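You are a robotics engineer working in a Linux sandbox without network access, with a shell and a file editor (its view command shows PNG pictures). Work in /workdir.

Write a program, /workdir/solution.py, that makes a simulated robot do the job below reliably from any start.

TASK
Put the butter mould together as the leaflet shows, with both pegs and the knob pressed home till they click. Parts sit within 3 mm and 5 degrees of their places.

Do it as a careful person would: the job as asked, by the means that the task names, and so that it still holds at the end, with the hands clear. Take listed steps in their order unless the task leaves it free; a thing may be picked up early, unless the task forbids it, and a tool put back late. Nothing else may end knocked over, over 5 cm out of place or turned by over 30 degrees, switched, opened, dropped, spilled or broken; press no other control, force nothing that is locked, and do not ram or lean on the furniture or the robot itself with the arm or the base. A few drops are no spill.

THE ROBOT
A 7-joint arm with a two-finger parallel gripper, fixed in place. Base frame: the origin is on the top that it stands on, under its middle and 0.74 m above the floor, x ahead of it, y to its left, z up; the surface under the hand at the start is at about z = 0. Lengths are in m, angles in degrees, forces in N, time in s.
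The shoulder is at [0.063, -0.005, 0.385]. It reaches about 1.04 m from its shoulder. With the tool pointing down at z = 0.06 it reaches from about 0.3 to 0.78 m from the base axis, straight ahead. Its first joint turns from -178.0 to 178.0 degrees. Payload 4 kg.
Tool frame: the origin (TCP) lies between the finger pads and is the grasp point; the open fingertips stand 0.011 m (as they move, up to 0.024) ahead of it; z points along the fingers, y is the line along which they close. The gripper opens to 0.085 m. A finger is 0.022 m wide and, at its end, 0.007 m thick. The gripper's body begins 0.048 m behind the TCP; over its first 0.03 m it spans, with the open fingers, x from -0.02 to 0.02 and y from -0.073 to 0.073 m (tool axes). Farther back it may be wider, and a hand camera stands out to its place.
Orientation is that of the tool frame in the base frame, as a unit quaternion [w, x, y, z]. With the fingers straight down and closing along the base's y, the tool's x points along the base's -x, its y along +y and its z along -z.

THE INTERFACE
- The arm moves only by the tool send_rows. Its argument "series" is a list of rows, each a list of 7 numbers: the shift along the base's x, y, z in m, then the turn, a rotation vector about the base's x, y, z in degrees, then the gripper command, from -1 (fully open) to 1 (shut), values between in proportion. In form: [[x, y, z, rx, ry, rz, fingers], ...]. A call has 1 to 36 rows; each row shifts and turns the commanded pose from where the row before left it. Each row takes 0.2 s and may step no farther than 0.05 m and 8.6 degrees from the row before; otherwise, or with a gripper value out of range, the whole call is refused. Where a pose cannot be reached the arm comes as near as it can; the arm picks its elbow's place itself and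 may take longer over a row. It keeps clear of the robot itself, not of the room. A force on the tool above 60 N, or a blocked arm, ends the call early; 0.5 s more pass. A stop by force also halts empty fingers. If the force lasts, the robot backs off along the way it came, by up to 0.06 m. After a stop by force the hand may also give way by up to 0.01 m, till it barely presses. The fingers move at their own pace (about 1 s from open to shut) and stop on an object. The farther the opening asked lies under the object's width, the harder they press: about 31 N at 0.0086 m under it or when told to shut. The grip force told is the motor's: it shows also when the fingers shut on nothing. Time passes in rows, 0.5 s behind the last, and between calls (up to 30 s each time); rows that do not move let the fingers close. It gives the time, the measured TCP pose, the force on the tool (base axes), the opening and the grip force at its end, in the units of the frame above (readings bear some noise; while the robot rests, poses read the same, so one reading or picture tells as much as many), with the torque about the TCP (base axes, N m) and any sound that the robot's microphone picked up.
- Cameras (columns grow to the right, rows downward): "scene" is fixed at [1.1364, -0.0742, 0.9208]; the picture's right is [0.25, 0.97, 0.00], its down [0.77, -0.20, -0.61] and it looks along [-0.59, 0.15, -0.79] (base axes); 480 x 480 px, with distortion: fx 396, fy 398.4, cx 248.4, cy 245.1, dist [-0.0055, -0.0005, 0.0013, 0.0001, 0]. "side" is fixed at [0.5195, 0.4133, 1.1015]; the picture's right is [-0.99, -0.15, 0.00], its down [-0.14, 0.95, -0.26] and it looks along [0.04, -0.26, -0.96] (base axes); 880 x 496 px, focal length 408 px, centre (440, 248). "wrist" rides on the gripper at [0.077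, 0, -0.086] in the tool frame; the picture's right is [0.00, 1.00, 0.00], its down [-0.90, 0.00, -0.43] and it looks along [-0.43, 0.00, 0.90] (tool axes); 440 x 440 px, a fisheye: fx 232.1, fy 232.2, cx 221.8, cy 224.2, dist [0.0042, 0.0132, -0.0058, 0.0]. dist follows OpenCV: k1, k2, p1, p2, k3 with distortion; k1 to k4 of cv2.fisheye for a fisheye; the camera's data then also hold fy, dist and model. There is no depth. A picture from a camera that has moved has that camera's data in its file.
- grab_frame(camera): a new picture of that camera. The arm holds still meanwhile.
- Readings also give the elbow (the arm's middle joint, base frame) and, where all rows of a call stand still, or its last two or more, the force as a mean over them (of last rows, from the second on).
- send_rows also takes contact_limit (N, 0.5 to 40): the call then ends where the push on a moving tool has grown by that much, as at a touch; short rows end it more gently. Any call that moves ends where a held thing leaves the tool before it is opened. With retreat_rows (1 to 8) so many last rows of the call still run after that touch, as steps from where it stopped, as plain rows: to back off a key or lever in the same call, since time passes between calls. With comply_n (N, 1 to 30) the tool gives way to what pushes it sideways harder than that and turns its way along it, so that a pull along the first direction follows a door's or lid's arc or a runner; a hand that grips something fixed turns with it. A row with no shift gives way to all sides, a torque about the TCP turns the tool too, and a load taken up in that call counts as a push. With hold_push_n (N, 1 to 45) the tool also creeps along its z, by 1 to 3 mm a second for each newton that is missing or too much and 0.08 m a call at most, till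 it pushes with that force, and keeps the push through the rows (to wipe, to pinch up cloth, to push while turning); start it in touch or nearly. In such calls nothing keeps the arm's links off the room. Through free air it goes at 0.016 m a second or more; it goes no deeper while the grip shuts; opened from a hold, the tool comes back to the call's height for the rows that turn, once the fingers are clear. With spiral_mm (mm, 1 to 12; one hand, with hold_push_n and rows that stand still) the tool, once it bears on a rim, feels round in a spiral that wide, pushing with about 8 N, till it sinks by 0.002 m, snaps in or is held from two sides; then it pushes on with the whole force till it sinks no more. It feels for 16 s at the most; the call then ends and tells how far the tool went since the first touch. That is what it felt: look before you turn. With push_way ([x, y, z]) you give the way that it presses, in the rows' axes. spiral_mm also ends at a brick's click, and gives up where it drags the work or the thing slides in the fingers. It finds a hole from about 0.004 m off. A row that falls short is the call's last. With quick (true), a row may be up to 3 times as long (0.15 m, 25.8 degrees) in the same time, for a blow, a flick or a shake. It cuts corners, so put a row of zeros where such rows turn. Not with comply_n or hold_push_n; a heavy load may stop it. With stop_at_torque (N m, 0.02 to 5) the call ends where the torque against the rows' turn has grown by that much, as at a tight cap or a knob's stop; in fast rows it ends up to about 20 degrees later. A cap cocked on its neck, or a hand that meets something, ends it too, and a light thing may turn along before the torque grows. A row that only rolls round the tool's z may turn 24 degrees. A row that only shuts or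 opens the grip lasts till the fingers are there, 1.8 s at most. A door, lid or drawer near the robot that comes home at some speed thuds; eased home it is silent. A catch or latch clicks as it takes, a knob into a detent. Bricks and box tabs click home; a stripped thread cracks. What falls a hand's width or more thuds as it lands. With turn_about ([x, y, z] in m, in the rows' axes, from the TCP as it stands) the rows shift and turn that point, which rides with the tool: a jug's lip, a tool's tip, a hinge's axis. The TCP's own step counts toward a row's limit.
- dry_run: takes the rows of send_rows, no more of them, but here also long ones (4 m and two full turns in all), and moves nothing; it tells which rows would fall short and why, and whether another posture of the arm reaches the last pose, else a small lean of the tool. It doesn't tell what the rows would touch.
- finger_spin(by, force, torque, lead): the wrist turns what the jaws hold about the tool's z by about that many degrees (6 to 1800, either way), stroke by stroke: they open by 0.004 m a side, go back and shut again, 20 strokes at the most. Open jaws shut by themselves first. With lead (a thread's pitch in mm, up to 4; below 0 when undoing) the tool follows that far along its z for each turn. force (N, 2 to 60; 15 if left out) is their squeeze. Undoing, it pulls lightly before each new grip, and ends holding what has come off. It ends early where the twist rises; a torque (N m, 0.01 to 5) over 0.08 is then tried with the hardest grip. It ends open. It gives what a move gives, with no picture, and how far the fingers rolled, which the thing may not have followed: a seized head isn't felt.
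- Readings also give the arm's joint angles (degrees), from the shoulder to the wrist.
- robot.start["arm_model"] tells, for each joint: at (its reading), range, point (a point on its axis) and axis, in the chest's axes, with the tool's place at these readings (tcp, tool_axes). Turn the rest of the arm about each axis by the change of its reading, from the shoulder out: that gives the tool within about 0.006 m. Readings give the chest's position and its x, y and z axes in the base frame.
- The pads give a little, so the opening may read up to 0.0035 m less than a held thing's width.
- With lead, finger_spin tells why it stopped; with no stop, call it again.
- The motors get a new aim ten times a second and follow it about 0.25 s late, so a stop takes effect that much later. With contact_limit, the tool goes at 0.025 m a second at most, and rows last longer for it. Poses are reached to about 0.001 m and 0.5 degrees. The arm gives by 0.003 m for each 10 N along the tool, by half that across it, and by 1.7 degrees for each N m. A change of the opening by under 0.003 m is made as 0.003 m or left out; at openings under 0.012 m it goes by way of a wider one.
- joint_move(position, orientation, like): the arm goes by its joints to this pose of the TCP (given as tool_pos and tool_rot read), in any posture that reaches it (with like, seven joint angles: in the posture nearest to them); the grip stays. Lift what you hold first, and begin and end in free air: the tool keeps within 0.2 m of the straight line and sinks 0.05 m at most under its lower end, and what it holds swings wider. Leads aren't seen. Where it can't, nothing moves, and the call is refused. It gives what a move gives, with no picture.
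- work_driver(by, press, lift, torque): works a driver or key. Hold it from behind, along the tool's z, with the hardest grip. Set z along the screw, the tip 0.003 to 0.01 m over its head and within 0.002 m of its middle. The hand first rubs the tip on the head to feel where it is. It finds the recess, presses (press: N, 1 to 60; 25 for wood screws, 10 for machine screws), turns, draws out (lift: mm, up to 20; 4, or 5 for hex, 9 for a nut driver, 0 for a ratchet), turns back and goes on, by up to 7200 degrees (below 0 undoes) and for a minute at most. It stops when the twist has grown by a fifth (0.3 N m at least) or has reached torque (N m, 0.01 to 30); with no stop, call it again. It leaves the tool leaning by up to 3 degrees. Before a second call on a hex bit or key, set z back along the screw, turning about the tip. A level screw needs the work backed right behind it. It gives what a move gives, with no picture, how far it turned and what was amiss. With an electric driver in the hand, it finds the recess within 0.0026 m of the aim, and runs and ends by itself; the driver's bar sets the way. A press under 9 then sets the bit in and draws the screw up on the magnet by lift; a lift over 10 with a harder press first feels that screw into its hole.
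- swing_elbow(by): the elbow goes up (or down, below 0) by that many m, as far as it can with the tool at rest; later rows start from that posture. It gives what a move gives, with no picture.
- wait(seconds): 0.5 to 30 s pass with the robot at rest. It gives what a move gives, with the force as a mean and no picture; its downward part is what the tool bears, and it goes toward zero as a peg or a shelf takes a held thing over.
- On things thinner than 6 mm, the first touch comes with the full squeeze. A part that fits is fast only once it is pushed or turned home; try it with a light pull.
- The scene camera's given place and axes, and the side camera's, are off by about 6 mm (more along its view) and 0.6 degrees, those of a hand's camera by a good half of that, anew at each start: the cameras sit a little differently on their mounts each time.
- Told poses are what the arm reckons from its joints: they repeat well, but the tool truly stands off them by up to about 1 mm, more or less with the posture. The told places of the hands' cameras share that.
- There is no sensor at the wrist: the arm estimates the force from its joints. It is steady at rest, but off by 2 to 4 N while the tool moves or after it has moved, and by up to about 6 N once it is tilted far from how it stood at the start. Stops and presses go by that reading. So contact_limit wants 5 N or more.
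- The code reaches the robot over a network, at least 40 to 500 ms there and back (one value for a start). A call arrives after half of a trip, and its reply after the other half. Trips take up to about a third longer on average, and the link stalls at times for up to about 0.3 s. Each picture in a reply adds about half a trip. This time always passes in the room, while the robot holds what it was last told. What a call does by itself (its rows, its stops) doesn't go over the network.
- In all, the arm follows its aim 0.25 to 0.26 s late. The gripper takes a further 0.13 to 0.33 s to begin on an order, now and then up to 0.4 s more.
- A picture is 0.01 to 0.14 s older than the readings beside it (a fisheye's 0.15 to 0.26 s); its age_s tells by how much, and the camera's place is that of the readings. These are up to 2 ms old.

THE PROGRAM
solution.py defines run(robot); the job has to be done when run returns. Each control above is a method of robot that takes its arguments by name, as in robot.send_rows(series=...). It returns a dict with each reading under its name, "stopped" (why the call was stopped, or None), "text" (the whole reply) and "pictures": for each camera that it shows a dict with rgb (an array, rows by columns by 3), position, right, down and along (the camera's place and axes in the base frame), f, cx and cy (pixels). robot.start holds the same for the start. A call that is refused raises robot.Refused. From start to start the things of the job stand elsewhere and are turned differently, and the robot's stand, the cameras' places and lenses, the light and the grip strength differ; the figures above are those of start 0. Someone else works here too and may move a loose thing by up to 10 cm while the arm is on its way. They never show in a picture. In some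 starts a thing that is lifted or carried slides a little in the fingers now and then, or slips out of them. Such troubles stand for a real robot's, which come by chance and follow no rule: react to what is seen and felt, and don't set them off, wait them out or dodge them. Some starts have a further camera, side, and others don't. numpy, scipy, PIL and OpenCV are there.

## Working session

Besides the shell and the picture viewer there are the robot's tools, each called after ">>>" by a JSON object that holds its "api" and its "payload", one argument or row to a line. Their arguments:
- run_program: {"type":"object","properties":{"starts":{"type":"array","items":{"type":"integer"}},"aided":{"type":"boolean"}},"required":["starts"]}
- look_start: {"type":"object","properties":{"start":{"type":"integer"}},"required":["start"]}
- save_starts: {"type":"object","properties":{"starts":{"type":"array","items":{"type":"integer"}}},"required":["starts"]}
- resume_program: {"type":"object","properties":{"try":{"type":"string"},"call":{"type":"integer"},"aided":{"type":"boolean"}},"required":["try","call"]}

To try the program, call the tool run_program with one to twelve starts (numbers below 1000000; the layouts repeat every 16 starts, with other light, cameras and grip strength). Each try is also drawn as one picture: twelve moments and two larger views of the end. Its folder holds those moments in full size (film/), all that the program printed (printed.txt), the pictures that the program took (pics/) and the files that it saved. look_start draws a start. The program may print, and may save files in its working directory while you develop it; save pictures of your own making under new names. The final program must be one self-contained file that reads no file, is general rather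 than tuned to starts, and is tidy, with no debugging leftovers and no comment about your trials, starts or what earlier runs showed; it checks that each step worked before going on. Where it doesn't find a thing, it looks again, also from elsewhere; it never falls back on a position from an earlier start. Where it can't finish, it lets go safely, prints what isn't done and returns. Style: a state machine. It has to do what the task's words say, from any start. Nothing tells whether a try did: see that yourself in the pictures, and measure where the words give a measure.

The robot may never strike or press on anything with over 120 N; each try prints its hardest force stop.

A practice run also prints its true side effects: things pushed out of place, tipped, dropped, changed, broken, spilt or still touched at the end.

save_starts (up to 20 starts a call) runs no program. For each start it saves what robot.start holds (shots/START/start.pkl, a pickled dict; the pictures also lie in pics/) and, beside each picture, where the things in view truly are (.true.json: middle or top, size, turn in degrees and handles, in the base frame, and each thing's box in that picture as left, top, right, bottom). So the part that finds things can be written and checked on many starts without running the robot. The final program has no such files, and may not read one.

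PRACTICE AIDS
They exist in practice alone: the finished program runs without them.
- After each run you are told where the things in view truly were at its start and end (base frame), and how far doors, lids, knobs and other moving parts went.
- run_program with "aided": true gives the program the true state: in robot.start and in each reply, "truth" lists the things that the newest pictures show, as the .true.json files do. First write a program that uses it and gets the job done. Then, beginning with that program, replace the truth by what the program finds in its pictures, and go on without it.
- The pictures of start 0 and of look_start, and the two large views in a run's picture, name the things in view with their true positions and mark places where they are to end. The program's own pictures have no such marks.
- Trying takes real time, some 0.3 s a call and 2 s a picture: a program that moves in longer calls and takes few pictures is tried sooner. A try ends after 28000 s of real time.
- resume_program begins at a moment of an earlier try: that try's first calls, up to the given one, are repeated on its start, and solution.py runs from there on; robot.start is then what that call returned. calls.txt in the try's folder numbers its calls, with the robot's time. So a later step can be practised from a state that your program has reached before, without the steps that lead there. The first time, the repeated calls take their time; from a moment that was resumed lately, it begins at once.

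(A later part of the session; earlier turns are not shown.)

```bash
cd /workdir; cat src/35_world* src/40_arm*
```

```text
# ---------------------------------------------------------------- what is where

def best_views(views, p, count):
    """The views that see the point best: from near and from above."""
    ray = [view.eye - p for view in views]
    merit = [r[2] / np.linalg.norm(r) ** 2 * view.sees(view.project(p)) for view, r in zip(views, ray)]
    return [views[k] for k in np.argsort(merit)[::-1][:count] if merit[k] > 0.35 * max(merit)]


def canonical(kind, T):
    """The same pose of a round thing, turned about its axis till its x points as far down as it can."""
    if not kind.round:
        return T
    return T @ spin(Z, heading(-T[2, :2]) if abs(T[2, 2]) < 0.999 else -heading(T[:3, 0]))


LEVELS = (0.0, 8 * MM, 16 * MM)
NEARBY = (7, 6, 5, 4, 3, 3)
FAINT, LIKELY, SURE = 0.5, 0.8, 1.05


class World:
    """The table and the things on it."""

    LOW, HIGH = np.array([-0.2, -0.8]), np.array([1.05, 0.85])

    def __init__(self):
        self.mould, self.leaflet = Thing(BASE), Thing(LEAFLET)
        self.boards = [Thing(BOARD), Thing(RACK)]
        kinds = [YOKE, LONG_SIDE, LONG_SIDE, SHORT_END, SHORT_END, PLUNGER, BLOCK, KNOB, COLLAR, PEG, PEG]
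        self.loose = [Thing(kind) for kind in kinds]
        self.stand, self.todo = Thing(STAND, np.eye(4)), list(STEPS)
        self.edges, self.rim = None, np.zeros((0, 2))

    def things(self, *but):
        every = [self.leaflet, self.mould, *self.boards, *self.loose]
        return [thing for thing in every if thing.T is not None and thing not in but]

    def near(self, p, reach, *but):
        return [thing for thing in self.things(*but) if np.linalg.norm(thing.middle - p) < reach + thing.kind.radius]

    def gaps(self, P, *but, reach=0.04):
        """Each point's distance, up to `reach`, from the table and the things on it."""
        flat = P.reshape(-1, 3)
        gap = np.minimum(flat[:, 2], reach)
        low, high = flat.min(0), flat.max(0)
        for thing in self.things(*but) + [self.stand]:
            berth = 0.02 if thing is self.leaflet else 0.0
            corners = apply(thing.T, thing.kind.corners)
            if (corners.min(0) < high + reach + berth).all() and (corners.max(0) > low - reach - berth).all():
                local = apply(inv(thing.T), flat)
                near = np.flatnonzero((np.abs(local - thing.kind.middle) < thing.kind.half + reach + berth).all(1))
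                gap[near] = np.minimum(gap[near], thing.kind.shape.distance(local[near]) - berth)
        return gap.reshape(P.shape[:-1])

    def learn_table(self, chart):
        green = chart.storeys(view.colours["table"].astype(np.float32) for view in chart.views)(0) > 0.7
        green = ndimage.binary_opening(green, iterations=2)
        labels, _ = ndimage.label(green)
        sizes = np.bincount(labels[green])
        self.widen_table(chart.grid[green & (sizes > 0.05 * sizes.max())[labels]])

    def widen_table(self, points):
        hull = ConvexHull(np.r_[self.rim, points[:, :2]])
        self.edges, self.rim = hull.equations, hull.points[hull.vertices]

    def screen(self, view):
        """Takes the leaflet's drawings out of a view, and tones down the floor beyond the table."""
        if self.leaflet.T is not None:
            view.clear = view.clear & ~view.silhouette(LEAFLET.shape.pieces, self.leaflet.T, 4)
        t = np.linspace(0, 1, 25)[:, None]
        rim = np.concatenate([a + t * (b - a) for a, b in zip(self.rim, np.roll(self.rim, -1, axis=0))])
        top = np.zeros(view.clear.shape, np.uint8)
        cv2.fillPoly(top, [np.rint(view.project(np.c_[rim, np.zeros(len(rim))])).astype(np.int32)], 1)
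        beyond = ndimage.distance_transform_edt(top == 0) * view.eye[2] / view.focal[0]
        for name in ("walnut", "carved"):
            view.colours[name] *= np.interp(beyond, (7 * MM, 16 * MM), (1, 0.3))
        return view

    def chart(self, views, p=None, reach=0.0):
        """A chart of the whole table, or of a patch round p."""
        low, high = self.rim.min(0) - 0.1, self.rim.max(0) + 0.1
        if p is not None:
            low, high = p[:2] - reach, p[:2] + reach
        return Chart(views, low, high)

    def inland(self, P):
        """How far the points lie inside the table's edge."""
        return -(P[..., :2] @ self.edges[:, :2].T + self.edges[:, 2]).max(-1)

    def room(self, spots, *but):
        """How far the spots lie from the ground that things take up, tall ones with a berth, and from the table's edge."""
        room = self.inland(spots) - 0.02
        for thing in self.things(*but) + [self.stand]:
            edges = ConvexHull(apply(thing.T, thing.kind.corners)[:, :2]).equations
            berth = 0.04 * (thing in (self.leaflet, self.stand))
            room = np.minimum(room, (spots @ edges[:, :2].T + edges[:, 2]).max(1) - berth)
        return room

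    def clashes(self, kind, T, others):
        for other in others:
            if bool(other.kind.holds) == bool(kind.holds):
                theirs = kind.shape.distance(apply(inv(T) @ other.T, other.kind.flesh))
                if np.mean(other.distance(apply(T, kind.flesh)) < 0) > 0.2 or np.mean(theirs < 0) > 0.2:
                    return True
        return False

    def sunk(self, kind, T):
        """The share of a part's skin that lies within the mould, the seats that are still empty apart."""
        P = apply(inv(self.mould.T) @ T, kind.skin)
        P = P[self.mould.kind.shape.distance(P) < -2 * MM]
        for step in self.todo:
            P = P[step.kind.shape.distance(apply(inv(step.T), P)) > 1.5 * MM]
        return len(P) / len(kind.skin)

    def seats(self, kind):
        """Poses along the ways into the seats that are still empty for this kind of part."""
        return [self.mould.T @ shift(z=z) @ step.T for step in self.todo if step.kind is kind
                for z in np.linspace(0, step.depth, 1 + round(step.depth / 0.009))]

    def seated(self, kind, T):
        return any(np.all(np.array(kind.apart(T, seat)) < (6 * MM, 12)) for seat in self.seats(kind))

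    def stands(self, kind, T, others):
        """Whether something bears a thing at this pose."""
        P = apply(T, kind.skin)
        lowest = P[:, 2].min()
        borne = lowest < 22 * MM or any(other.distance(P).min() < 7 * MM for other in others)
        return lowest > -7 * MM and borne

    def judge(self, kind, T, views, reaches, leeway=1.0, but=(), relief=None):
        """Fits a thing of this kind from T; gives how well it then explains the pictures, and the pose."""
        middle = apply(T, kind.middle)
        others = self.near(middle, kind.radius + 0.08, *but)
        views = views if relief else best_views(views, middle, 3)
        lean = 0.1 if not kind.holds else 8 if kind.round else 3 if relief else 0.06 / kind.radius
        sigma = leeway * spread(3, 3, 1.5 if kind.holds else 0.1, lean, lean, 4)
        hiding = [other for other in others if other.kind.colour != "slate" or not kind.round or abs(T[2, 2]) > 0.9]
        T, support = fit(kind.shape, T, views, hiding, frame_at(middle), sigma, reaches)
        if not support or self.clashes(kind, T, others) or not self.stands(kind, T, others):
            return 0.0, T
        if kind.holds and self.mould in others:
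            support -= 4 * self.sunk(kind, T)
        body = colour_match(kind, T, views, others)
        if relief:
            body = max(body, relief.match(kind, T) + 0.5 * max(body, 0), support * self.seated(kind, T))
        return support + body, canonical(kind, T)

    def search(self, thing, chart, anyhow=False):
        """The best (score, pose) for the thing all over the chart; `anyhow` allows for its having been dropped."""
        kind = thing.kind
        rests = range(len(kind.rests) if anyhow or kind.round else 1)
        storeys = chart.storeys(unexplained(view, kind, self.things(thing)) for view in chart.views)
        allowed = self.inland(chart.grid) > (-0.025 if kind.round else 0.012)
        proposals = [(score, T, 0.1 * rest ** 0.5) for rest, level in itertools.product(rests, LEVELS[:2 if kind.holds else 1])
                     for score, T in chart.propose(kind, rest, level, storeys, allowed, 8)]
        proposals.sort(key=lambda proposal: proposal[2] - proposal[0])
        reaches = (24, 24, 16, 12, 8, 6) if kind is LEAFLET else NEARBY
        judged = [(*self.judge(kind, T, chart.views, reaches, but=[thing]), odd)
                  for _, T, odd in proposals[:32 if anyhow else 16]]
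        return max(judged, key=lambda entry: entry[0] - 0.3 * entry[2], default=(0.0, None))[:2]

    def find(self, thing, chart, anyhow=False):
        score, T = self.search(thing, chart, anyhow)
        if score > (0.7 if thing.kind.holds else 0.6):
            thing.T = T

    def track(self, thing, views, closely=False, anyhow=False):
        """Follows a part from where it was last seen, and looks round about if it is no longer there; gives its score."""
        kind, middle = thing.kind, thing.middle
        score, T = self.judge(kind, thing.T, views, NEARBY, but=[thing])
        for reach, enough in ((0.025, np.inf if closely or kind.round else 1.3), (0.15, SURE)):
            if score < enough:
                found = self.search(thing, self.chart(views, middle, reach + kind.radius), anyhow)
                if found[0] > score + 0.02:
                    score, T = found
        if score > (LIKELY if kind.apart(T, thing.T)[0] < 0.1 else SURE):
            thing.T = self.levelled(kind, T, views, [thing])
        return score

    def recognise(self, thing, views, p, guesses):
        """Finds a part near p, however it lies and whatever it lies on, by what stands out in depth: (score, pose)."""
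        kind = thing.kind
        relief = Relief(views, p, 0.16, lambda P: self.gaps(P, thing, reach=0.01))
        poses = guesses + relief.propose(kind, 24) + [self.search(thing, self.chart(views, p, 0.16 + kind.radius), True)[1]]
        poses += [T for T in self.seats(kind) if np.linalg.norm(T[:2, 3] - p[:2]) < 0.16]
        score, T = max((self.judge(kind, T, views, (8, 7, 6, 5, 4, 3, 2.5, 2.5), but=[thing], relief=relief)
                        for T in poses if T is not None), key=lambda found: found[0], default=(0.0, None))
        found = score > LIKELY or score > FAINT and not self.seated(kind, T)
        return score, self.levelled(kind, T, views, [thing]) if found else None

    def suspect(self, kind, chart, tried):
        """The spot, away from those tried, with the most of the kind's colour that nothing accounts for."""
        amount = chart.storeys(unexplained(view, kind, self.things()) for view in chart.views)(2)
        amount = ndimage.gaussian_filter(amount * (self.inland(chart.grid) > 0.005), kind.radius / 3 / chart.cell)
        for p in tried:
            amount[np.linalg.norm(chart.grid - p[:2], axis=2) < 0.08] *= 0.3
        return chart.grid.reshape(-1, 2)[amount.argmax()]

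    def levelled(self, kind, T, views, but):
        """Where a thing lies flat on the table or a board, its pose fitted with that in mind."""
        middle = apply(T, kind.middle)
        up = min((T[:3, :3] @ flip[:3, :3] @ rest[2, :3] for rest, flip in itertools.product(kind.rests, kind.flips)
                  if np.abs(rest[2, :3]).max() > 0.999), key=lambda up: angle(up, Z))
        flat = frame_at(middle) @ pose(aligning(up, Z)) @ frame_at(-middle) @ T
        lowest, lean = apply(flat, kind.corners)[:, 2].min(), angle(up, Z)
        level = min(LEVELS, key=lambda z: abs(z - lowest))
        if lean > (14 if kind.round else 2.5) or abs(level - lowest) > 3.5 * MM:
            return T
        others = [other for other in self.near(middle, kind.radius + 0.08, *but) if other.kind.holds]
        flat, support = fit(kind.shape, moved(flat, (level - lowest) * Z), views, others, frame_at(middle),
                            spread(2, 2, 0.02, 0.01, 0.01, 2), (3, 3, 2.5, 2.5))
        return flat if lean < 7 or support > 0.45 else T

    def sight_mould(self, views):
        """Fits the mould to the views, and looks for it in them if it has been moved; tells whether it is seen."""
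        mould = self.mould
        shape, others = mould.kind.shape, self.near(mould.middle, 0.2, mould)
        steady, loose = spread(0.3, 0.3, 0.15, 0.02, 0.02, 0.15), spread(3, 3, 0.15, 0.02, 0.02, 1.5)
        level = shift(*mould.T[:2, 3]) @ spin(Z, heading(mould.T[:3, 0]))
        T, support = fit(shape, level, views, others, level, steady, (3, 3, 2.5, 2.5))
        U, better = fit(shape, level, views, others, level, loose, (9, 7, 5, 4, 3, 2.5, 2.5))
        if max(support, better) < 0.33:
            score, found = self.search(mould, self.chart(views, mould.middle, 0.28))
            if score > 0.6:
                level = min((found @ flip for flip in BASE.flips), key=lambda F: angle(F[:3, 0], T[:3, 0]))
                U, better = fit(shape, level, views, others, level, loose, (6, 4, 3, 2.5, 2.5))
        if better > support + 0.04:
            T, support = U, better
        if support > 0.33:
            mould.T = T
        return support > 0.33

    def sight_boards(self, views, p):
        """Fits the boards near p to the views."""
        for board in self.boards:
            if board.T is not None and board.distance(p) < 0.05:
                others = self.near(board.middle, 0.2, board)
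                level = shift(*board.T[:2, 3]) @ spin(Z, heading(board.T[:3, 0]))
                fits = [fit(board.kind.shape, level, views, others, level, spread(mm, mm, 0.1, 0.02, 0.02, mm / 2), reaches)
                        for mm, reaches in ((0.5, (3, 3)), (4, (12, 10, 8, 6, 4, 3, 3)))]
                board.T = fits[int(fits[1][1] > fits[0][1] + 0.03)][0]

    def build_in(self, part, step):
        """Makes a part that sits in its place one with the mould."""
        self.loose.remove(part)
        self.todo.remove(step)
        shape = copy.deepcopy(self.mould.kind.shape).add(step.kind.shape, step.T)
        self.mould.kind = Kind("mould", shape, BASE.colour, flips=[Z], dyed=PLINTH)

    def find_boards(self, chart):
        for board in self.boards:
            if board.T is None:
                self.find(board, chart)
            if board.T is not None:
                self.widen_table(apply(board.T, board.kind.corners))
        board = self.boards[0]
        if board.T is not None:
            def holder_seen(T):
                spot = apply(T, PEG_HOLDER.pieces[0].centre)
                views = best_views(chart.views, spot, 3)
                return fit(PEG_HOLDER, T, views, [], frame_at(spot), spread(1, 1, 0.3, 0.1, 0.1, 0.5), (4, 3, 3))[1]
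            board.T = max((board.T @ spin(Z, yaw) for yaw in (0, 90, 180, 270)), key=holder_seen)
# ---------------------------------------------------------------- the arm

def tool_pose(p, yaw, pitch=0.0):
    """Fingers down, the camera looking toward heading `yaw`; `pitch` swings the fingers that way."""
    return pose(turn(Z, yaw) @ turn(Y, 180 - pitch), p)


class Kinematics:
    """Shoulder-elbow-wrist model of the arm, good enough to choose postures."""

    def __init__(self, start):
        model = start["arm_model"]
        points = np.array(model["point"]) + start["chest position"]
        self.shoulder = np.r_[points[0, :2], points[1, 2]]
        self.upper = np.linalg.norm(points[3] - points[1])
        self.fore = np.linalg.norm(points[5] - points[3])
        self.hand = np.linalg.norm(np.array(model["tcp"]) - model["point"][5])
        self.range = np.array(model["range"], float)

    def forward(self, q):
        upper = turn(Z, q[0]) @ turn(Y, q[1]) @ turn(Z, -q[2])
        fore = upper @ turn(Y, q[3])
        hand = fore @ turn(Z, -q[4]) @ turn(Y, q[5]) @ turn(Z, 180 - q[6])
        return pose(hand, self.shoulder + self.upper * upper[:, 2] + self.fore * fore[:, 2] + self.hand * hand[:, 2])

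    def solve(self, T):
        """Joint angles with the elbow upright and the forearm twisted least; None where the pose is out of reach."""
        line = T[:3, 3] - self.hand * T[:3, 2] - self.shoulder
        span = np.linalg.norm(line)
        bend = (span ** 2 - self.upper ** 2 - self.fore ** 2) / (2 * self.upper * self.fore)
        if abs(bend) >= 1:
            return None
        lift = np.arccos((self.upper ** 2 + span ** 2 - self.fore ** 2) / (2 * self.upper * span))
        q1, q2, q4 = heading(line), np.degrees(np.arccos(line[2] / span) - lift), np.degrees(np.arccos(bend))
        R = (turn(Z, q1) @ turn(Y, q2 + q4)).T @ T[:3, :3]
        q5, q6, q7 = -heading(R[:, 2]), np.degrees(np.arccos(np.clip(R[2, 2], -1, 1))), -heading((R[2, 0], -R[2, 1]))
        if abs(q5) > 90:
            q5, q6, q7 = wrap(q5 + 180), -q6, wrap(q7 + 180)
        return np.array([q1, q2, 0, q4, q5, q6, q7])

    def strain(self, T):
        """How near the joints come to their limits at this tool pose; inf where it is not to be reached."""
        q = self.solve(T)
        if q is None:
            return np.inf
        room = np.minimum(q - self.range[:, 0], self.range[:, 1] - q)
        slack = np.r_[room - (70, 5, 10, 3, 25, 8, 15), q[3] - 22, 160 - abs(q[6] + q[4] * np.cos(np.radians(q[5])))]
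        easy = np.array([15, 15, 15, 6, 40, 15, 25, 25, 25])
        sideways = (q[4] * min(1.0, abs(q[5]) / 12) / 65) ** 4
        return (np.clip(1 - slack / easy, 0, 1) ** 2).sum() + sideways if slack.min() > 0 else np.inf

    def outward(self, radius, azimuth, height):
        """The pose with the fingers down and the last joint at mid-range."""
        return tool_pose(np.r_[self.shoulder[:2] + radius * turn(Z, azimuth)[:2, 0], height], azimuth + 180)


class Arm:
    """Moves the robot and keeps track of the pose that it aims at."""

    def __init__(self, robot):
        self.robot = robot
        self.kinematics = Kinematics(robot.start)
        self.reading, self.datum = robot.start, 0.0
        self.aim = self.measured
        self.grip = -1.0
        self.clicked = False

    @property
    def measured(self):
        w, x, y, z = self.reading["tool_rot"]
        return pose(Rotation.from_quat([x, y, z, w]).as_matrix(), self.reading["tool_pos"] - self.datum * Z)

    @property
    def width(self):
        return self.reading["gripper_width"]

    @property
    def force(self):
        return np.array(self.reading["contact_force"], float)

    @property
    def joints(self):
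        return np.array(self.reading["joint angles"], float)

    def set_datum(self, height):
        """Counts heights from this one on."""
        self.datum, self.aim = self.datum + height, moved(self.aim, -height * Z)

    def arrived(self, T):
        distance, degrees = apart(T, self.measured)
        return not self.reading["stopped"] and distance < 3 * MM and degrees < 2.5

    def send(self, series, **options):
        self.reading = self.robot.send_rows(series=[[*map(float, row), self.grip] for row in series], **options)
        self.clicked |= any(sound in self.reading["text"] for sound in ("snap", "click"))

    def follow(self, poses, pace, **options):
        """Runs through the poses, `pace` m to a row at most, and comes to rest; tells whether the last was reached."""
        way = []
        for A, B in zip([self.aim] + poses, poses + poses[-1:]):
            distance, degrees = apart(A, B)
            n = int(max(distance / pace, degrees / 5)) + 1
            way += [between(A, B, k / n) for k in range(1, n + 1)]
        for first in range(0, len(way), 36):
            series = []
            for T in way[first:first + 36]:
                series.append(np.r_[T[:3, 3] - self.aim[:3, 3], np.degrees(rotvec(T[:3, :3] @ self.aim[:3, :3].T))])
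                self.aim = T
            self.send(series, **options)
            if not self.arrived(self.aim):
                self.aim = self.measured
                return False
        self.aim = between(self.aim, self.measured, 0.5)
        return True

    def line(self, T, pace=0.02, **options):
        return self.follow([T], pace, **options)

    def rise(self, by, pace=0.01, **options):
        return self.line(moved(self.aim, by * Z), pace, **options)

    def push_down(self, force, slide=(0, 0, 0), **options):
        self.send([np.r_[slide, 0, 0, 0] / 4] * 4, hold_push_n=force, push_way=[0, 0, -1], **options)
        self.aim = self.measured

    def press(self, T, force):
        """Bears down toward T by small steps with up to this force, or half of it once there has been a click.

        Each step makes up for how far the arm has given sideways, so that the push stays straight.
        """
        for _ in range(25):
            off = T[:3, 3] - self.measured[:3, 3]
            if self.force[2] > (force / 2 if self.clicked else force) or off[2] > 0 or np.linalg.norm(off[:2]) > 6 * MM:
                break
            step = np.r_[0.8 * off[:2], -2 * MM]
            self.send([np.r_[step / 2, 0, 0, 0]] * 2)
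            if self.reading["stopped"]:
                self.aim = self.measured
                break
            self.aim = moved(self.aim, step)

    def swing(self, T, like):
        """Goes to T by the joints, into the posture nearest to the one given."""
        x, y, z, w = map(float, Rotation.from_matrix(T[:3, :3]).as_quat())
        try:
            self.reading = self.robot.joint_move(position=(T[:3, 3] + self.datum * Z).tolist(), orientation=[w, x, y, z],
                                                 like=like.tolist())
        except self.robot.Refused:
            postures = np.linspace(self.joints, like, 8)[1:-1]
            return self.follow([self.kinematics.forward(q) for q in postures] + [T], 0.025)
        there = self.arrived(T)
        self.aim = between(T, self.measured, 0.5 if there else 1.0)
        return there

    def jaws(self, opening):
        self.grip = float(np.clip(1 - 2 * opening / SPAN, -1, 1))
        self.send([np.zeros(6)])
```

```bash
cd /workdir; for n in 202 203; do echo == $n; head -c 3500 runs/028_start$n/log.txt; done
```

```text
== 202
survey  t0.0 pic 0
    cpu 31.5
calibrate  t30.9 pic 7
    mount [-1.33 -0.58  1.75 -0.12  0.24  0.24] datum -0.10 missing []
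begin_step  t105.3 pic 13
choose  t105.3 pic 13
locate carved block t105.3 pic 13
    track carved block 1.64 [387. 207.  18.] by [-1.  0.  0.] tilt 0.0
assess carved block t117.5 pic 15
    board butter board [ 1.63 -0.22  0.21]
plan_grip carved block t117.5 pic 15
    plan 1.4 direct True w51 open 61 tilt 0 tcp [-0.  0. 28.]
approach carved block t117.5 pic 15
grasp carved block t128.5 pic 16
    send 1 {} t138 z36.3 off [-0.1 -0.1  0.4] F [ 0.5 -0.4  0. ] w52.8  
lift carved block t138.0 pic 16
    part  [-0.  0.  0.  0.  0. -0.] 
carry carved block t143.1 pic 18
    stance 0.8 tilt 0 early 3
align carved block t148.6 pic 18
    held 
insert carved block t155.5 pic 21
    send 6 {'contact_limit': 8} t159 z60.5 off [0.7 0.7 3.7] F [-0.4 -0.7  6.9] w51.5  
    lowered [0. 0.] to 3.0: 6.7
    send 4 {'hold_push_n': 10, 'spiral_mm': 3} t176 z58.2 off [-0.2 -6.2 -2.3] F [2.5 2.3 7.3] w51.2  the tool went since the first touch: [-0.0003, -0.0061, -0.0019]
    at [-4.6  2.8  4.4 -0.7  0.  -1. ]
release carved block t175.6 pic 21
    send 10 {} t180 z124.3 off [-2.9 -1.1 -3.9] F [-0.3 -0.1  1. ] w60.8  
check carved block t181.8 pic 21
inspect carved block t181.8 pic 22
    recog 1.31 spot [521.  36.  54.] 6 views (array([497.,  62.,  42.]), 'on mould', array([35.,  3., 42.]), 'up', array([-0.01, -0.01,  1.  ])) []
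    cpu 24.6
assess carved block t207.2 pic 28
plan_grip carved block t207.2 pic 28
    plan 1.4 direct True w51 open 61 tilt 1 tcp [-0.  0. 28.]
approach carved block t207.2 pic 28
grasp carved block t237.0 pic 29
    send 1 {} t247 z59.6 off [0.7 0.3 0.3] F [ 1.  -0.2  2.5] w50.7  
lift carved block t246.8 pic 29
    part  [-0.3  0.1 -0.1  0.  -0.3 -0. ] 
carry carved block t251.7 pic 31
    stance 0.8 tilt 0 early 3
align carved block t255.1 pic 31
    held 
insert carved block t261.7 pic 34
    lowered [0. 0.] to 3.0: 2.7
    at [-0.1  0.1  2.7  0.1 -0.1 -0.2]
release carved block t264.9 pic 34
check carved block t270.8 pic 34
    in_place True 0.3 mm 0.6 deg 
end_step carved block t270.8 pic 35
begin_step carved block t270.8 pic 35
choose carved block t270.8 pic 35
locate long side t270.8 pic 35
    track long side 1.53 [ 691. -180.   40.] by [0. 0. 1.] tilt 0.0
assess long side t280.7 pic 37
plan_grip long side t280.7 pic 37
    plan 0.2 direct True w12 open 22 tilt 0 tcp [-0.  0. 63.]
approach long side t280.7 pic 37
grasp long side t288.1 pic 38
    send 1 {} t298 z70.8 off [-0.1 -0.1 -0.2] F [0.8 0.5 4.8] w12.0  
lift long side t297.5 pic 38
    part  [ 0.   0.1 -0.   0.   0.   0.1] 
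carry long side t302.6 pic 40
    stance 0.0 tilt 0 early 0
align long side t308.6 pic 40
    held 
insert long side t315.3 pic 43
    lowered [0. 0.] to 0.0: 1.0
    at [ 0.1  0.2  1.  -0.1  0.3  0.1]
release long side t320.3 pic 43
check long side t326.5 pic 43
    in_place True 0.6 mm 0.1 deg 
end_step long side t326.5 pic 44
begin_step long side t326.5 pic 44
choose long side t326.5 pic 44
locate long side t326.5 pic 44
    track long side 1.54 [ 734. -147.   40.] by [-0.  0.  0.] tilt 0.0
assess long side t335.1 pic 46
plan_grip long side t335.1 pic 46
    plan 0.3 direct True w12 open 22 tilt 0 tcp [-0.  0. 63.]
approach long side t335.1 pic 46
grasp long side t341.7 pic 47
    send 1 {} t351 z71.3 off [-0.2  0.2  0.1] F [0.4 1.  2.2] w12.0  
lift long side t351.2 pic 47
    part  [ 0.2  0.   0.   0.  -0.  -0.1] == 203
survey  t0.0 pic 0
    cpu 30.9
calibrate  t26.8 pic 7
    mount [-1.23  1.68 -9.09 -0.2   0.27 -0.16] datum 0.09 missing []
begin_step  t97.7 pic 13
choose  t97.7 pic 13
locate carved block t97.7 pic 13
    track carved block 1.49 [349. 319.  18.] by [-1.  0.  0.] tilt 0.0
assess carved block t110.8 pic 15
    board butter board [1.6  0.55 0.3 ]
plan_grip carved block t110.8 pic 15
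    plan 1.4 direct True w51 open 61 tilt 0 tcp [-0.  0. 28.]
approach carved block t110.8 pic 15
grasp carved block t121.5 pic 16
    send 1 {} t130 z36.5 off [0.2 0.  0.4] F [ 0.3 -1.   1.6] w51.2  
lift carved block t130.4 pic 16
    part  [-0.   0.1 -0.  -0.   0.   0.3] 
carry carved block t134.8 pic 18
    stance 0.8 tilt 0 early 3
align carved block t139.7 pic 18
    held 
insert carved block t145.2 pic 21
    lowered [0. 0.] to 3.0: 3.0
    at [0.2 0.3 3.  0.2 0.  0. ]
release carved block t148.0 pic 21
check carved block t153.1 pic 21
inspect carved block t153.1 pic 22
    recog 1.34 spot [481. 148.  54.] 6 views (array([448., 177.,  65.]), 'on mould', array([44.,  0., 65.]), 'up', array([0.59, 0.  , 0.81])) []
    cpu 25.9
assess carved block t176.1 pic 28
plan_grip carved block t176.1 pic 28
    plan 3.9 direct True w51 open 61 tilt 21 tcp [ 4.  0. 30.]
approach carved block t176.1 pic 28
grasp carved block t205.6 pic 29
    send 1 {} t214 z83.3 off [ 0.3  0.  -0.1] F [ 0.5 -1.6 -0.2] w50.8  
lift carved block t214.4 pic 29
    part  [-0.2  0.  -0.3 -0.  -0.4  0.1] 
carry carved block t218.8 pic 31
    stance 1.6 tilt 15 early 3
align carved block t229.8 pic 31
    held 
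insert carved block t235.3 pic 34
    lowered [0. 0.] to 3.0: 3.6
    at [-0.5 -0.2  3.6  0.  -0.   0.1]
release carved block t238.1 pic 34
check carved block t243.2 pic 34
    in_place True 0.2 mm 0.2 deg 
end_step carved block t243.2 pic 35
begin_step carved block t243.2 pic 35
choose carved block t243.2 pic 35
locate long side t243.2 pic 35
    track long side 1.47 [676. -94.  40.] by [-0.  1. -0.] tilt 0.0
assess long side t255.5 pic 37
plan_grip long side t255.5 pic 37
    plan 0.2 direct True w12 open 22 tilt 0 tcp [-0.  0. 63.]
approach long side t255.5 pic 37
grasp long side t262.1 pic 38
    send 1 {} t270 z71.9 off [-0.1 -0.1  0.2] F [-1.5 -0.5  3.1] w12.0  
lift long side t270.5 pic 38
    part  [ 0.1  0.   0.   0.  -0.1 -0. ] 
carry long side t274.7 pic 40
    stance 0.0 tilt 0 early 0
align long side t279.6 pic 40
    held 
insert long side t284.9 pic 43
    send 17 {'contact_limit': 8} t290 z89.9 off [0.7 0.2 3.4] F [-1.6 -1.4  7.7] w12.0  
    lowered [0. 0.] to -3.0: 0.4
    at [0.3 0.6 0.4 0.  0.1 0.1]
release long side t289.9 pic 43
    send 10 {} t294 z157.0 off [-0.8 -0.3 -2.9] F [ 0.   0.6 -0.6] w22.0  
check long side t295.7 pic 43
    in_place True 0.4 mm 0.2 deg 
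end_step long side t295.7 pic 44
begin_step long side t295.7 pic 44
choose long side t295.7 pic 44
locate long side t295.7 pic 44
    track long side 1.48 [710. -53.  40.] by [-1.  0. -0.] tilt 0.0
assess long side t303.4 pic 46
    board slotted board [3.33 0.71 0.17]
plan_grip long side t303.4 pic 46
    plan 0.2 direct True w12 open 22 tilt 0 tcp [-0.  0. 63.]
approach long side t303.4 pic 46
grasp long side t309.2 pic 47
    send 1 {} t318 z71.3 off [-0.  -0.1 -0.1] F [-0.5 -1.7  1.2] w12.0  
lift long side t317.8 pic 47
    part  [ 0.  0. -0.  0. -0. -0.] 
carry long side t322.0 pic 49
    stance 0.0 tilt 0 early -0
align long side t327.9 pic 49
    held 
insert long side t333.1 pic 52
    lowe
```

```bash
cd /workdir; cat ov.py | head -40; ls runs/028_start203 runs/028_start203/pics | head -30; sed -n 30,60p runs/028_start203/calls.txt | cut -c1-200
```

```text
from dev import *
import sys,tools
L=load(sys.argv[1]); ims=[]
for n in sys.argv[2:]:
    e=L[int(n)]; v=view_of(e); im=draw(v,[t for t in things_of(e) if np.linalg.norm(t.middle-v.eye)<.6],3)[:960,120:1200]
    cv2.putText(im,'%s %s'%(n,e['state']),(5,40),0,1.3,(255,255,0),2); ims.append(cv2.resize(im,None,fx=(.5 if len(sys.argv)>6 else .7),fy=(.5 if len(sys.argv)>6 else .7),interpolation=cv2.INTER_AREA))
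tools.sheet(ims,min(len(ims),2 if len(ims)<=4 else 3),'/workdir/v/ov.jpg',1)
runs/028_start203:
calls.txt
film
film.png
log.pkl
log.txt
pics
printed.txt
solution.py
state00.pkl
state01.pkl
state02.pkl
state03.pkl
state04.pkl
state05.pkl
state06.pkl
state07.pkl
state08.pkl
state09.pkl
state10.pkl
state11.pkl

runs/028_start203/pics:
000_scene.json
000_scene.png
000_side.json
000_side.png
000_wrist.json
000_wrist.png
006_wrist.json
30 78.9 s send_rows
31 79.0 s grab_frame
32 80.1 s send_rows
33 85.8 s joint_move
34 86.8 s send_rows
35 86.8 s grab_frame
36 88.0 s send_rows
37 90.4 s joint_move
38 91.3 s send_rows
39 91.4 s grab_frame
40 96.7 s joint_move
41 97.7 s send_rows
42 97.8 s grab_frame
43 103.1 s joint_move
44 104.3 s send_rows
45 104.4 s grab_frame
46 105.7 s send_rows
47 109.6 s joint_move
48 110.8 s send_rows
49 110.9 s grab_frame
50 120.5 s joint_move
51 121.5 s send_rows
52 121.8 s grab_frame
53 123.4 s send_rows
54 124.6 s send_rows
55 128.6 s send_rows
56 130.4 s send_rows
57 130.5 s grab_frame
58 132.8 s send_rows
59 134.8 s send_rows
60 134.9 s grab_frame
```

```bash
cd /workdir; python ov.py runs/028_start203 17 18 19 20 21 22 2>&1 | tail -3; sed -n 61,80p runs/028_start203/calls.txt
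```

```text
    L=pickle.load(open(glob.glob('/workdir/runs/%s/log.pkl'%run)[-1],'rb'))
                       ~~~~~~~~~~~~~~~~~~~~~~~~~~~~~~~~~~~~~~~~~^^^^
IndexError: list index out of range
61 136.3 s send_rows
62 138.7 s joint_move
63 139.7 s send_rows
64 139.8 s grab_frame
65 142.2 s send_rows
66 142.3 s grab_frame
67 143.9 s send_rows
68 144.0 s grab_frame
69 145.2 s send_rows
70 146.2 s send_rows
71 148.0 s send_rows
72 149.2 s send_rows
73 151.7 s send_rows
74 153.1 s send_rows
75 153.2 s grab_frame
76 154.7 s send_rows
77 162.3 s joint_move
78 163.2 s send_rows
79 163.3 s grab_frame
80 164.5 s send_rows
```

View /workdir/v/ov.jpg

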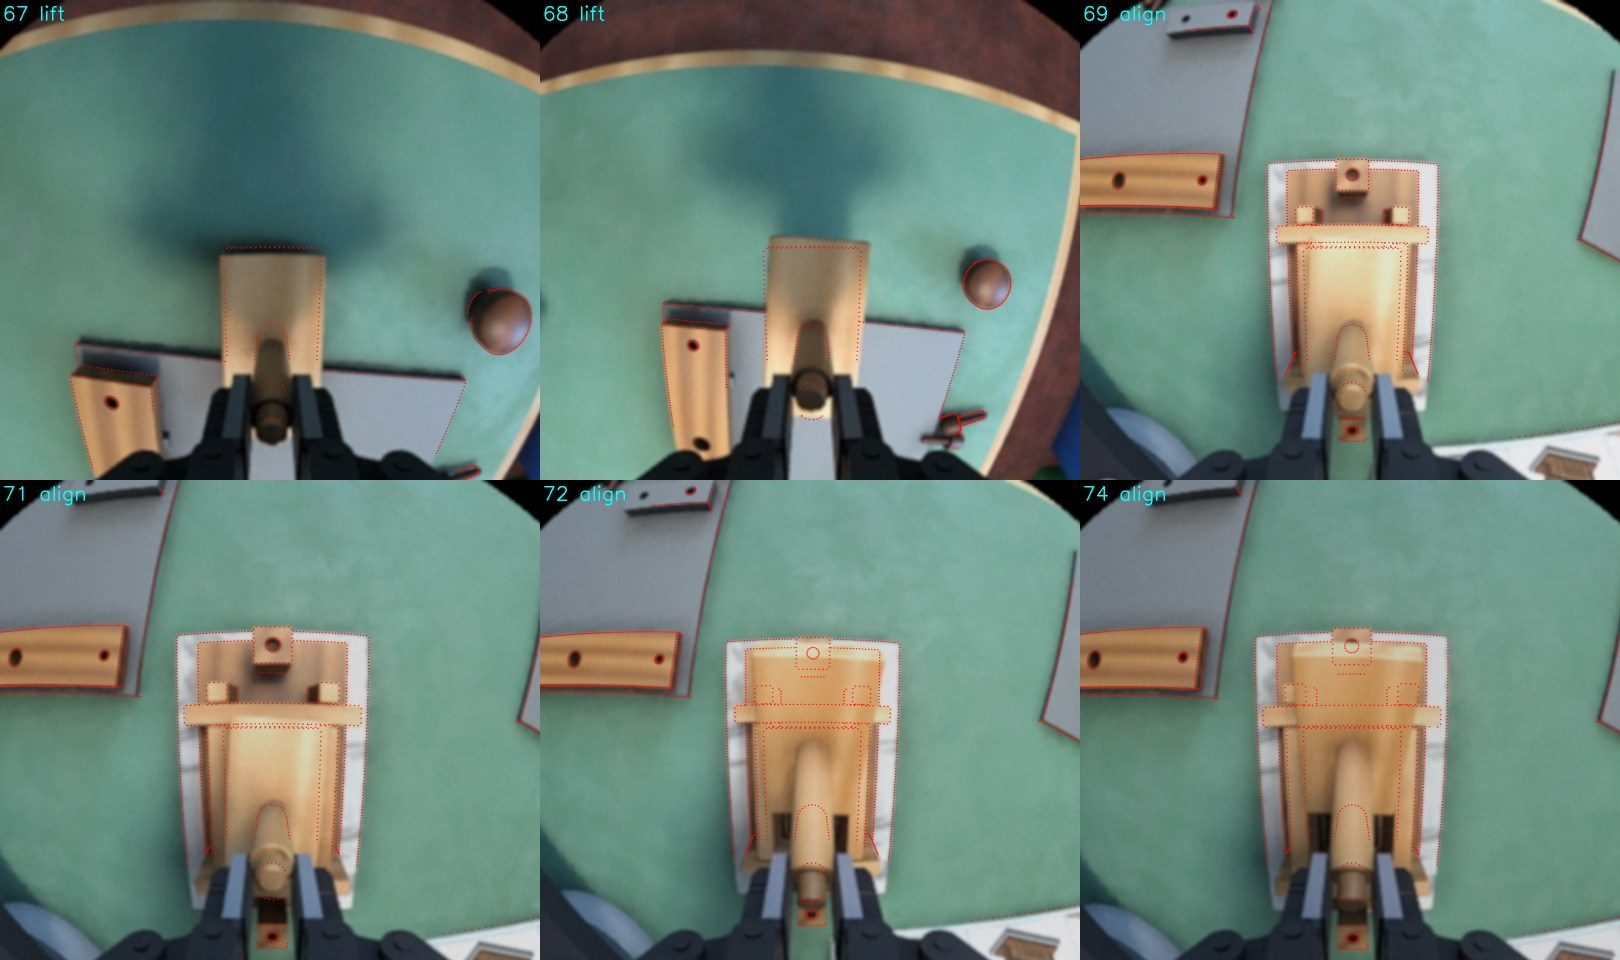

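```bash
cd /workdir; python ov.py 028_start203 17 18 19 20 21 22 2>&1 | tail -3
```

```text
(no output)
```

View /workdir/v/ov.jpg

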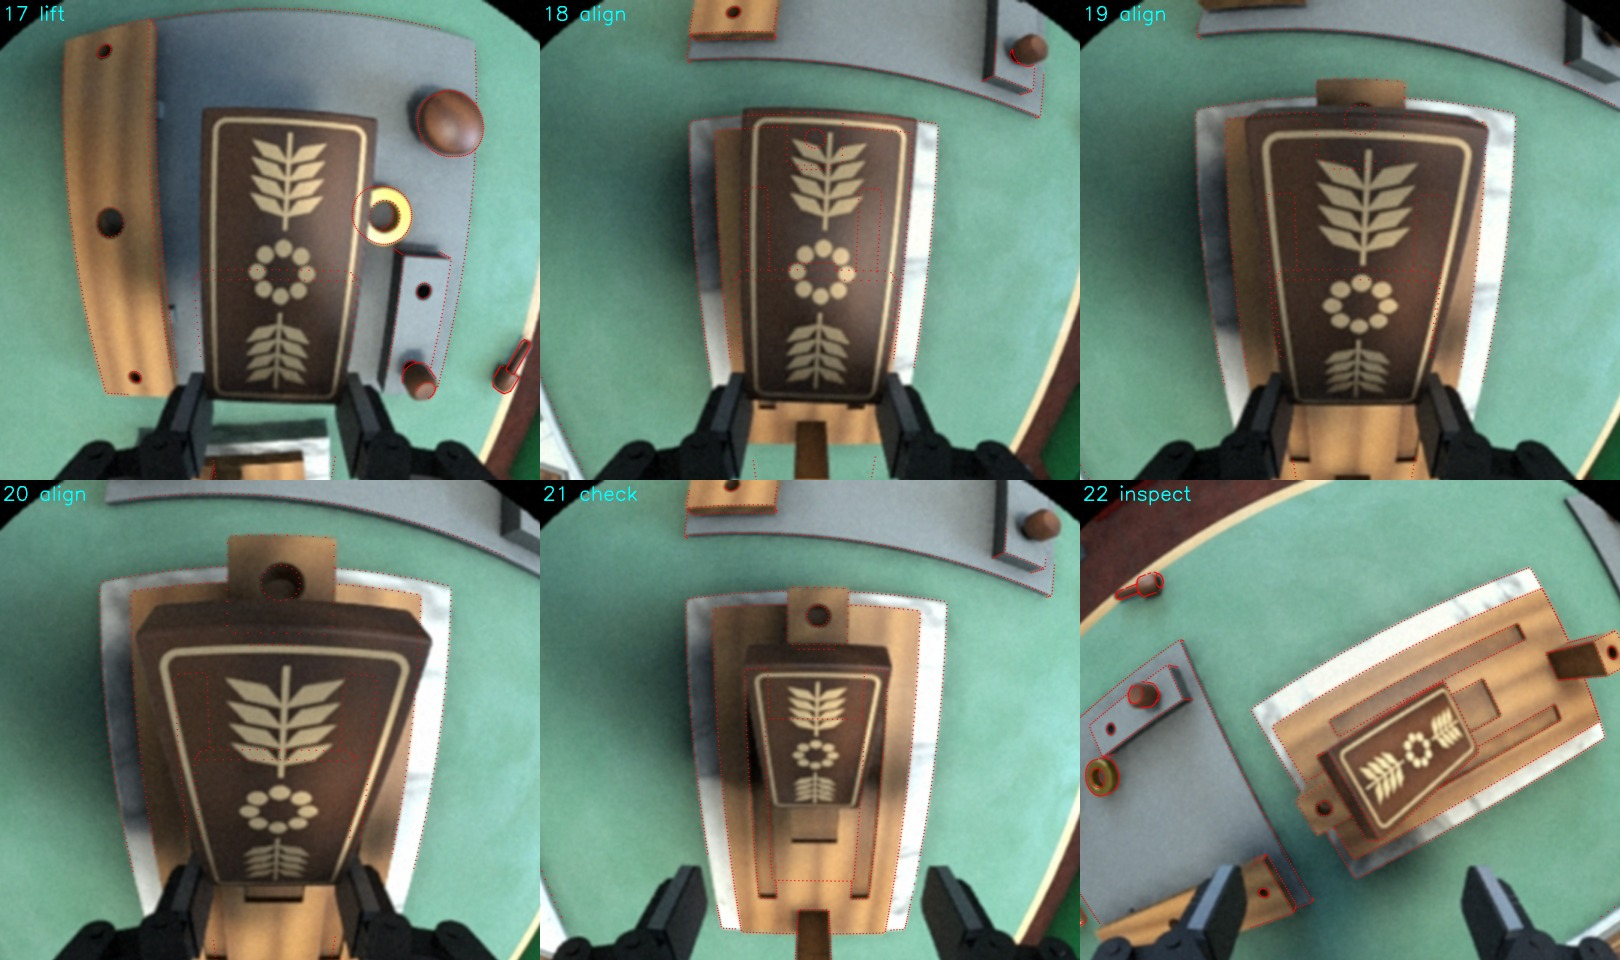

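```bash
cd /workdir; python ov.py 028_start203 13 14 15 16 2>&1 | tail -3; cat runs/028_start203/printed.txt | head -20
```

```text
The butter mould is put together.
| inspect align insert | | | | | | | | | inspect | | t914 MB 260
```

View /workdir/v/ov.jpg

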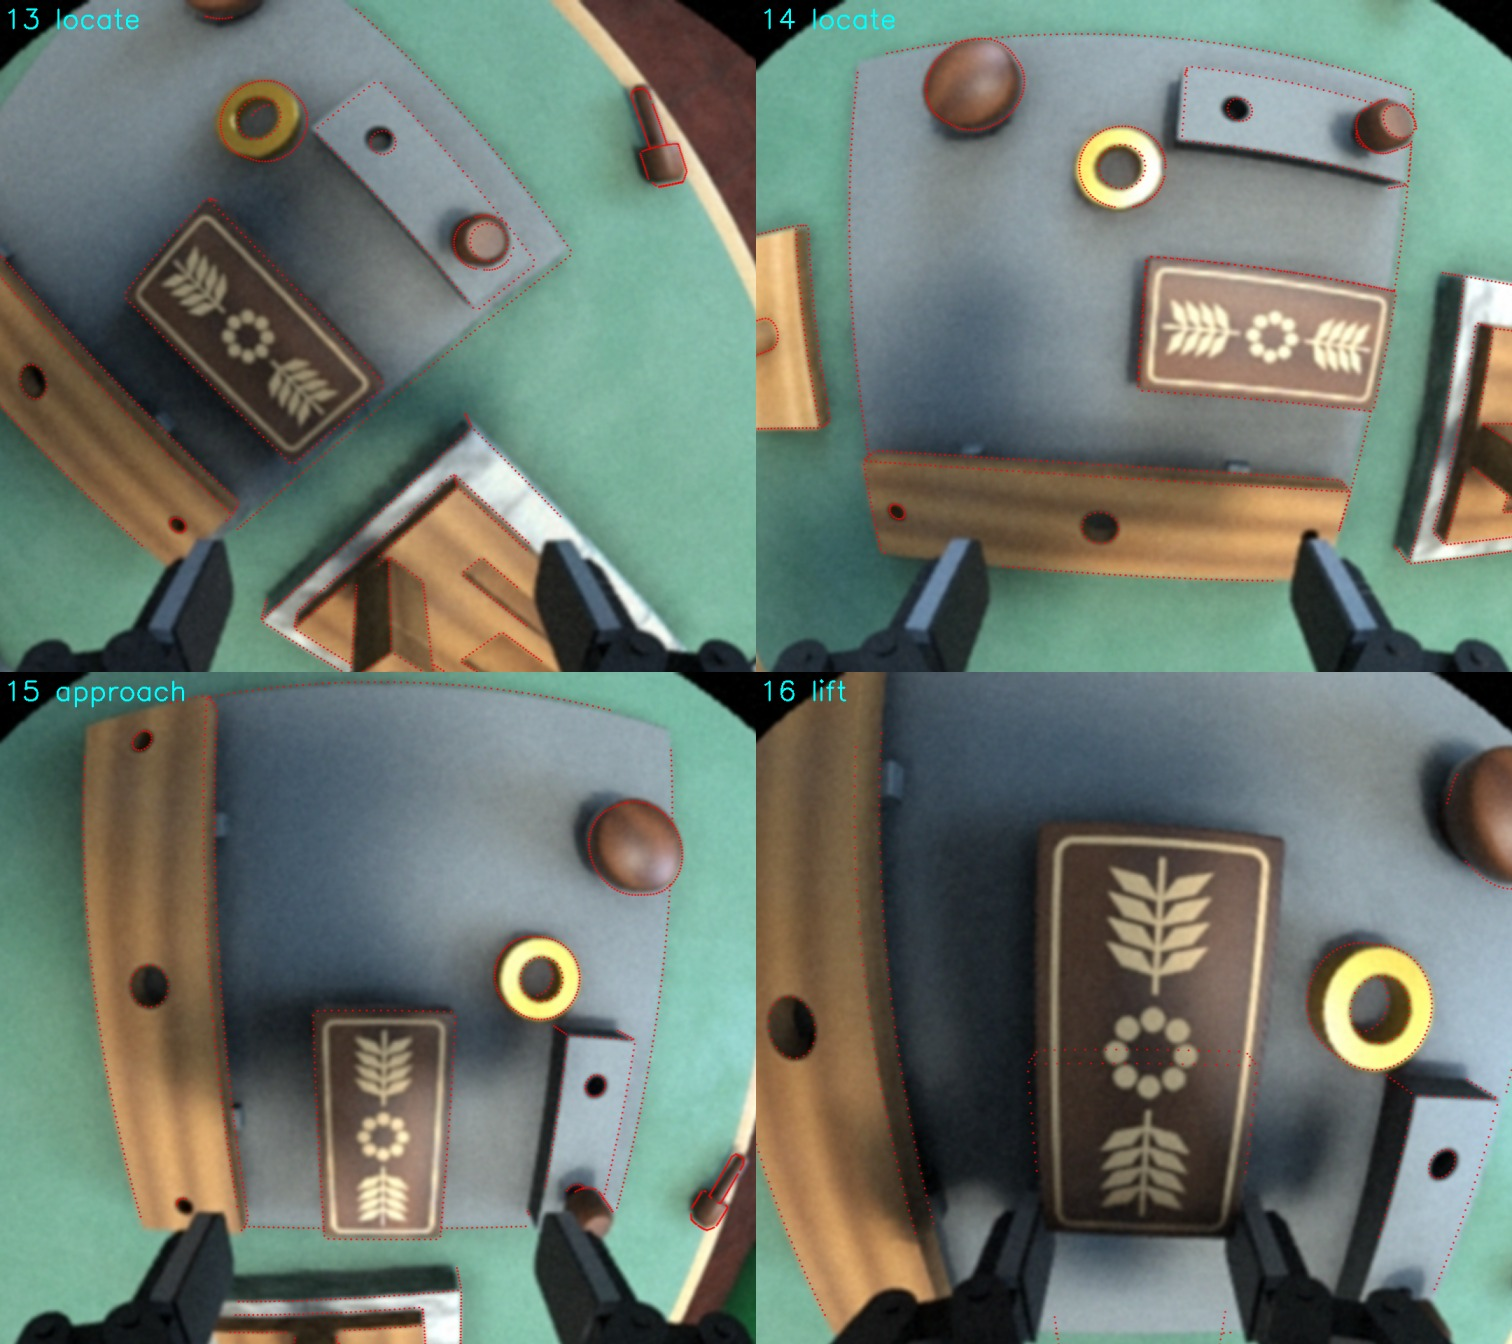

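```bash
cd /workdir; python ov.py 028_start202 15 16 17 20 21 22 2>&1 | tail -3; grep -n -A22 "^locate collar" runs/028_start206/log.txt | head -70 | cut -c1-220; cat dev.py
```

```text
293:locate collar t955.0 pic 113
294-    track collar 1.41 [516. 339.  10.] by [3. 2. 3.] tilt 18.7
295-assess collar t963.3 pic 115
296-plan_grip collar t963.3 pic 115
297-    plan 3.4 direct True w32 open 42 tilt 11 tcp [-3.  0. 25.]
298-    cpu 11.8
299-approach collar t963.3 pic 115
300-grasp collar t978.2 pic 116
301-    send 1 {} t988 z28.5 off [-0.   0.1 -0. ] F [-2.1 -0.4 -2. ] w31.2  
302-lift collar t987.9 pic 116
303-    part  [-0.3 -0.  -0.1 -0.  -0.  -0. ] 
304-carry collar t993.0 pic 118
305-    stance 0.9 tilt 8 early 4
306-align collar t1000.2 pic 118
307-    mould True [ 0.65  0.71  0.07 -0.17]
308-    held 
309-insert collar t1006.4 pic 121
310-    send 21 {'contact_limit': 8} t1011 z145.8 off [ 0.1  0.1 14.7] F [-1.7 -0.5 -1.8] w30.8 STOP row 13: touch 
311-    lowered [0. 0.] to 4.0: 18.7
312-    send 13 {'contact_limit': 8} t1015 z146.9 off [ 0.4 -0.3 15.8] F [-3.2 -2.3 -0.6] w30.8 STOP row 5: touch 
313-    lowered [1.3 0. ] to 4.0: 19.8
314-    lowered [0.65 1.13] to 4.0: 4.5
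315-    at [ 0.5  0.6  4.5 -0.1 -0.1  0.1]
import pickle,glob,re,numpy as np
def surveys():
    out={}
    for f in sorted(glob.glob('/workdir/runs/01[012]_start*/survey.pkl')):
        n=int(re.search(r'start(\d+)',f).group(1)); s,o=pickle.load(open(f,'rb'))
        tr=[]
        for t in [s['truth']]+[x[4] for x in o]:
            for th in (t['things'] if isinstance(t,dict) else t or []):
                if not any(u['name']==th['name'] and np.linalg.norm(np.array(u['centre'])-th['centre'])<.005 for u in tr): tr.append(th)
        out[n%16]=(s,o,tr)
    return out
from core import *
NAMES={'butter mould base':BASE,'long side':LONG_SIDE,'short end':SHORT_END,'carved block':BLOCK,'plunger':PLUNGER,'yoke':YOKE,'stop collar':COLLAR,'yoke peg':PEG,'plunger knob':KNOB,'leaflet':LEAFLET,'slotted board':RACK,'butter board':BOARD}
def true_pose(t):
    k=NAMES[t['name']]; R=turn(Z,t['yaw'])
    mid=k.middle if k is not RACK else np.array([0,0,.009])
    return pose(R,np.array(t['centre'])-R@mid)
def draw(v,items,sc=3,colour=(0,0,255)):
    im=cv2.resize(np.clip(v.image[...,::-1],0,255).astype(np.uint8),None,fx=sc,fy=sc,interpolation=cv2.INTER_CUBIC)
    for th in items:
        if th.T is None: continue
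        l,n=visible_contour(v,th.kind.shape,th.T,[o for o in items if o is not th and o.T is not None])
        for p in (v.project(apply(th.T,l))+.5)*sc-.5: cv2.circle(im,(int(p[0]*16),int(p[1]*16)),11,colour,-1,cv2.LINE_AA,4)
    return im
def survey_views(o,cam):
    V=[View(x[1],cam,x[2],x[3]) for x in o if x[0]!='scene']; cam.learn_colour(V); return V
KINDS={k.name:k for k in (BASE,LONG_SIDE,SHORT_END,BLOCK,PLUNGER,YOKE,COLLAR,PEG,KNOB,LEAFLET,RACK,BOARD)}
def load(run):
    L=pickle.load(open(glob.glob('/workdir/runs/%s/log.pkl'%run)[-1],'rb'))
    for e in L:
        if 'jpg' in e: e['image']=cv2.imdecode(e.pop('jpg'),1)
        e.setdefault('nominal',inv(L[0]['tool'])@L[0].get('told',np.eye(4))); e.setdefault('told',e['tool']@e['nominal'])
    return L
def things_of(e):
    out=[]
    for n,T in e['things']:
        k=KINDS.get(n)
        if k is None:
            sh=copy.deepcopy(BASE.shape)
            for st in [STEPS[i] for i in e.get('built',range(e['placed']))]: sh.add(st.kind.shape,st.T)
            k=Kind('mould',sh,'wood',flips=[Z],dyed=PLINTH)
        out.append(Thing(k,T))
    return out
def view_of(e,cam=None):
    if cam is None:
        cam=Camera.__new__(Camera); cam.nominal=e['nominal']; cam.mount=e['mount']; cam.table=e['table']; cam.margin=5
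    T=e['told']
    return View(dict(rgb=e['image'],right=T[:3,0],down=T[:3,1],along=T[:3,2],position=T[:3,3],f=e['focal'][0],fy=e['focal'][1],cx=e['centre'][0],cy=e['centre'][1],dist=e['dist']),cam,e['tool'][:3,3],e['opening'])
def dd(T):
    d=pose_step(T); return np.r_[d[:3]*1e3,np.degrees(d[3:])]
def mould_of(e): return [T for n,T in e['things'] if n in('base','mould')][0]
np.set_printoptions(precision=2,suppress=True,linewidth=200)
def state_world(run,done):
    st=pickle.load(open('/workdir/runs/%s/state%02d.pkl'%(run,done),'rb')); w=World(); w.edges,w.rim=st['edges'],st['rim']
    w.mould.T,w.leaflet.T,w.boards[0].T,w.boards[1].T=st['fixed']
    for step in STEPS[:st['done']]: w.build_in([p for p in w.loose if p.kind is step.kind][0],step)
    w.loose=[Thing(KINDS[n],T) for n,T in st['loose']]
    return w,Kinematics(st['start'])
def world_of(e,drop=()):
    W=World(); W.edges,W.rim=e['edges'],e['rim']; th=things_of(e)
    W.loose=[t for t in th if t.kind.holds and t.kind.name not in drop]; W.boards=[t for t in th if t.kind in (BOARD,RACK)]
    W.todo=[s for i,s in enumerate(STEPS) if i not in e.get('built',range(e['placed']))]
    W.mould=[t for t in th if t.kind.name in('base','mould')][0]; W.leaflet=([t for t in th if t.kind is LEAFLET]+[Thing(LEAFLET)])[0]
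    return W
def recalibrate(L,run):
    """new-style calibration on a logged run; rewrites mount in later entries"""
    e=L[0]; cam=view_of(e).camera; cam.forget(); sv=[x for x in L if x['state']=='survey'][-7:]; cv=[x for x in L if x['state']=='calibrate'][-6:]
    calibrate(cam,BASE.shape,mould_of(sv[-1]),[view_of(x,cam) for x in sv])
    T=calibrate(cam,BASE.shape,mould_of(cv[-1]),[view_of(x,cam) for x in cv],height=.7)
    for x in L: x['mount']=cam.mount
    return T,cam,[view_of(x,cam) for x in cv]
```

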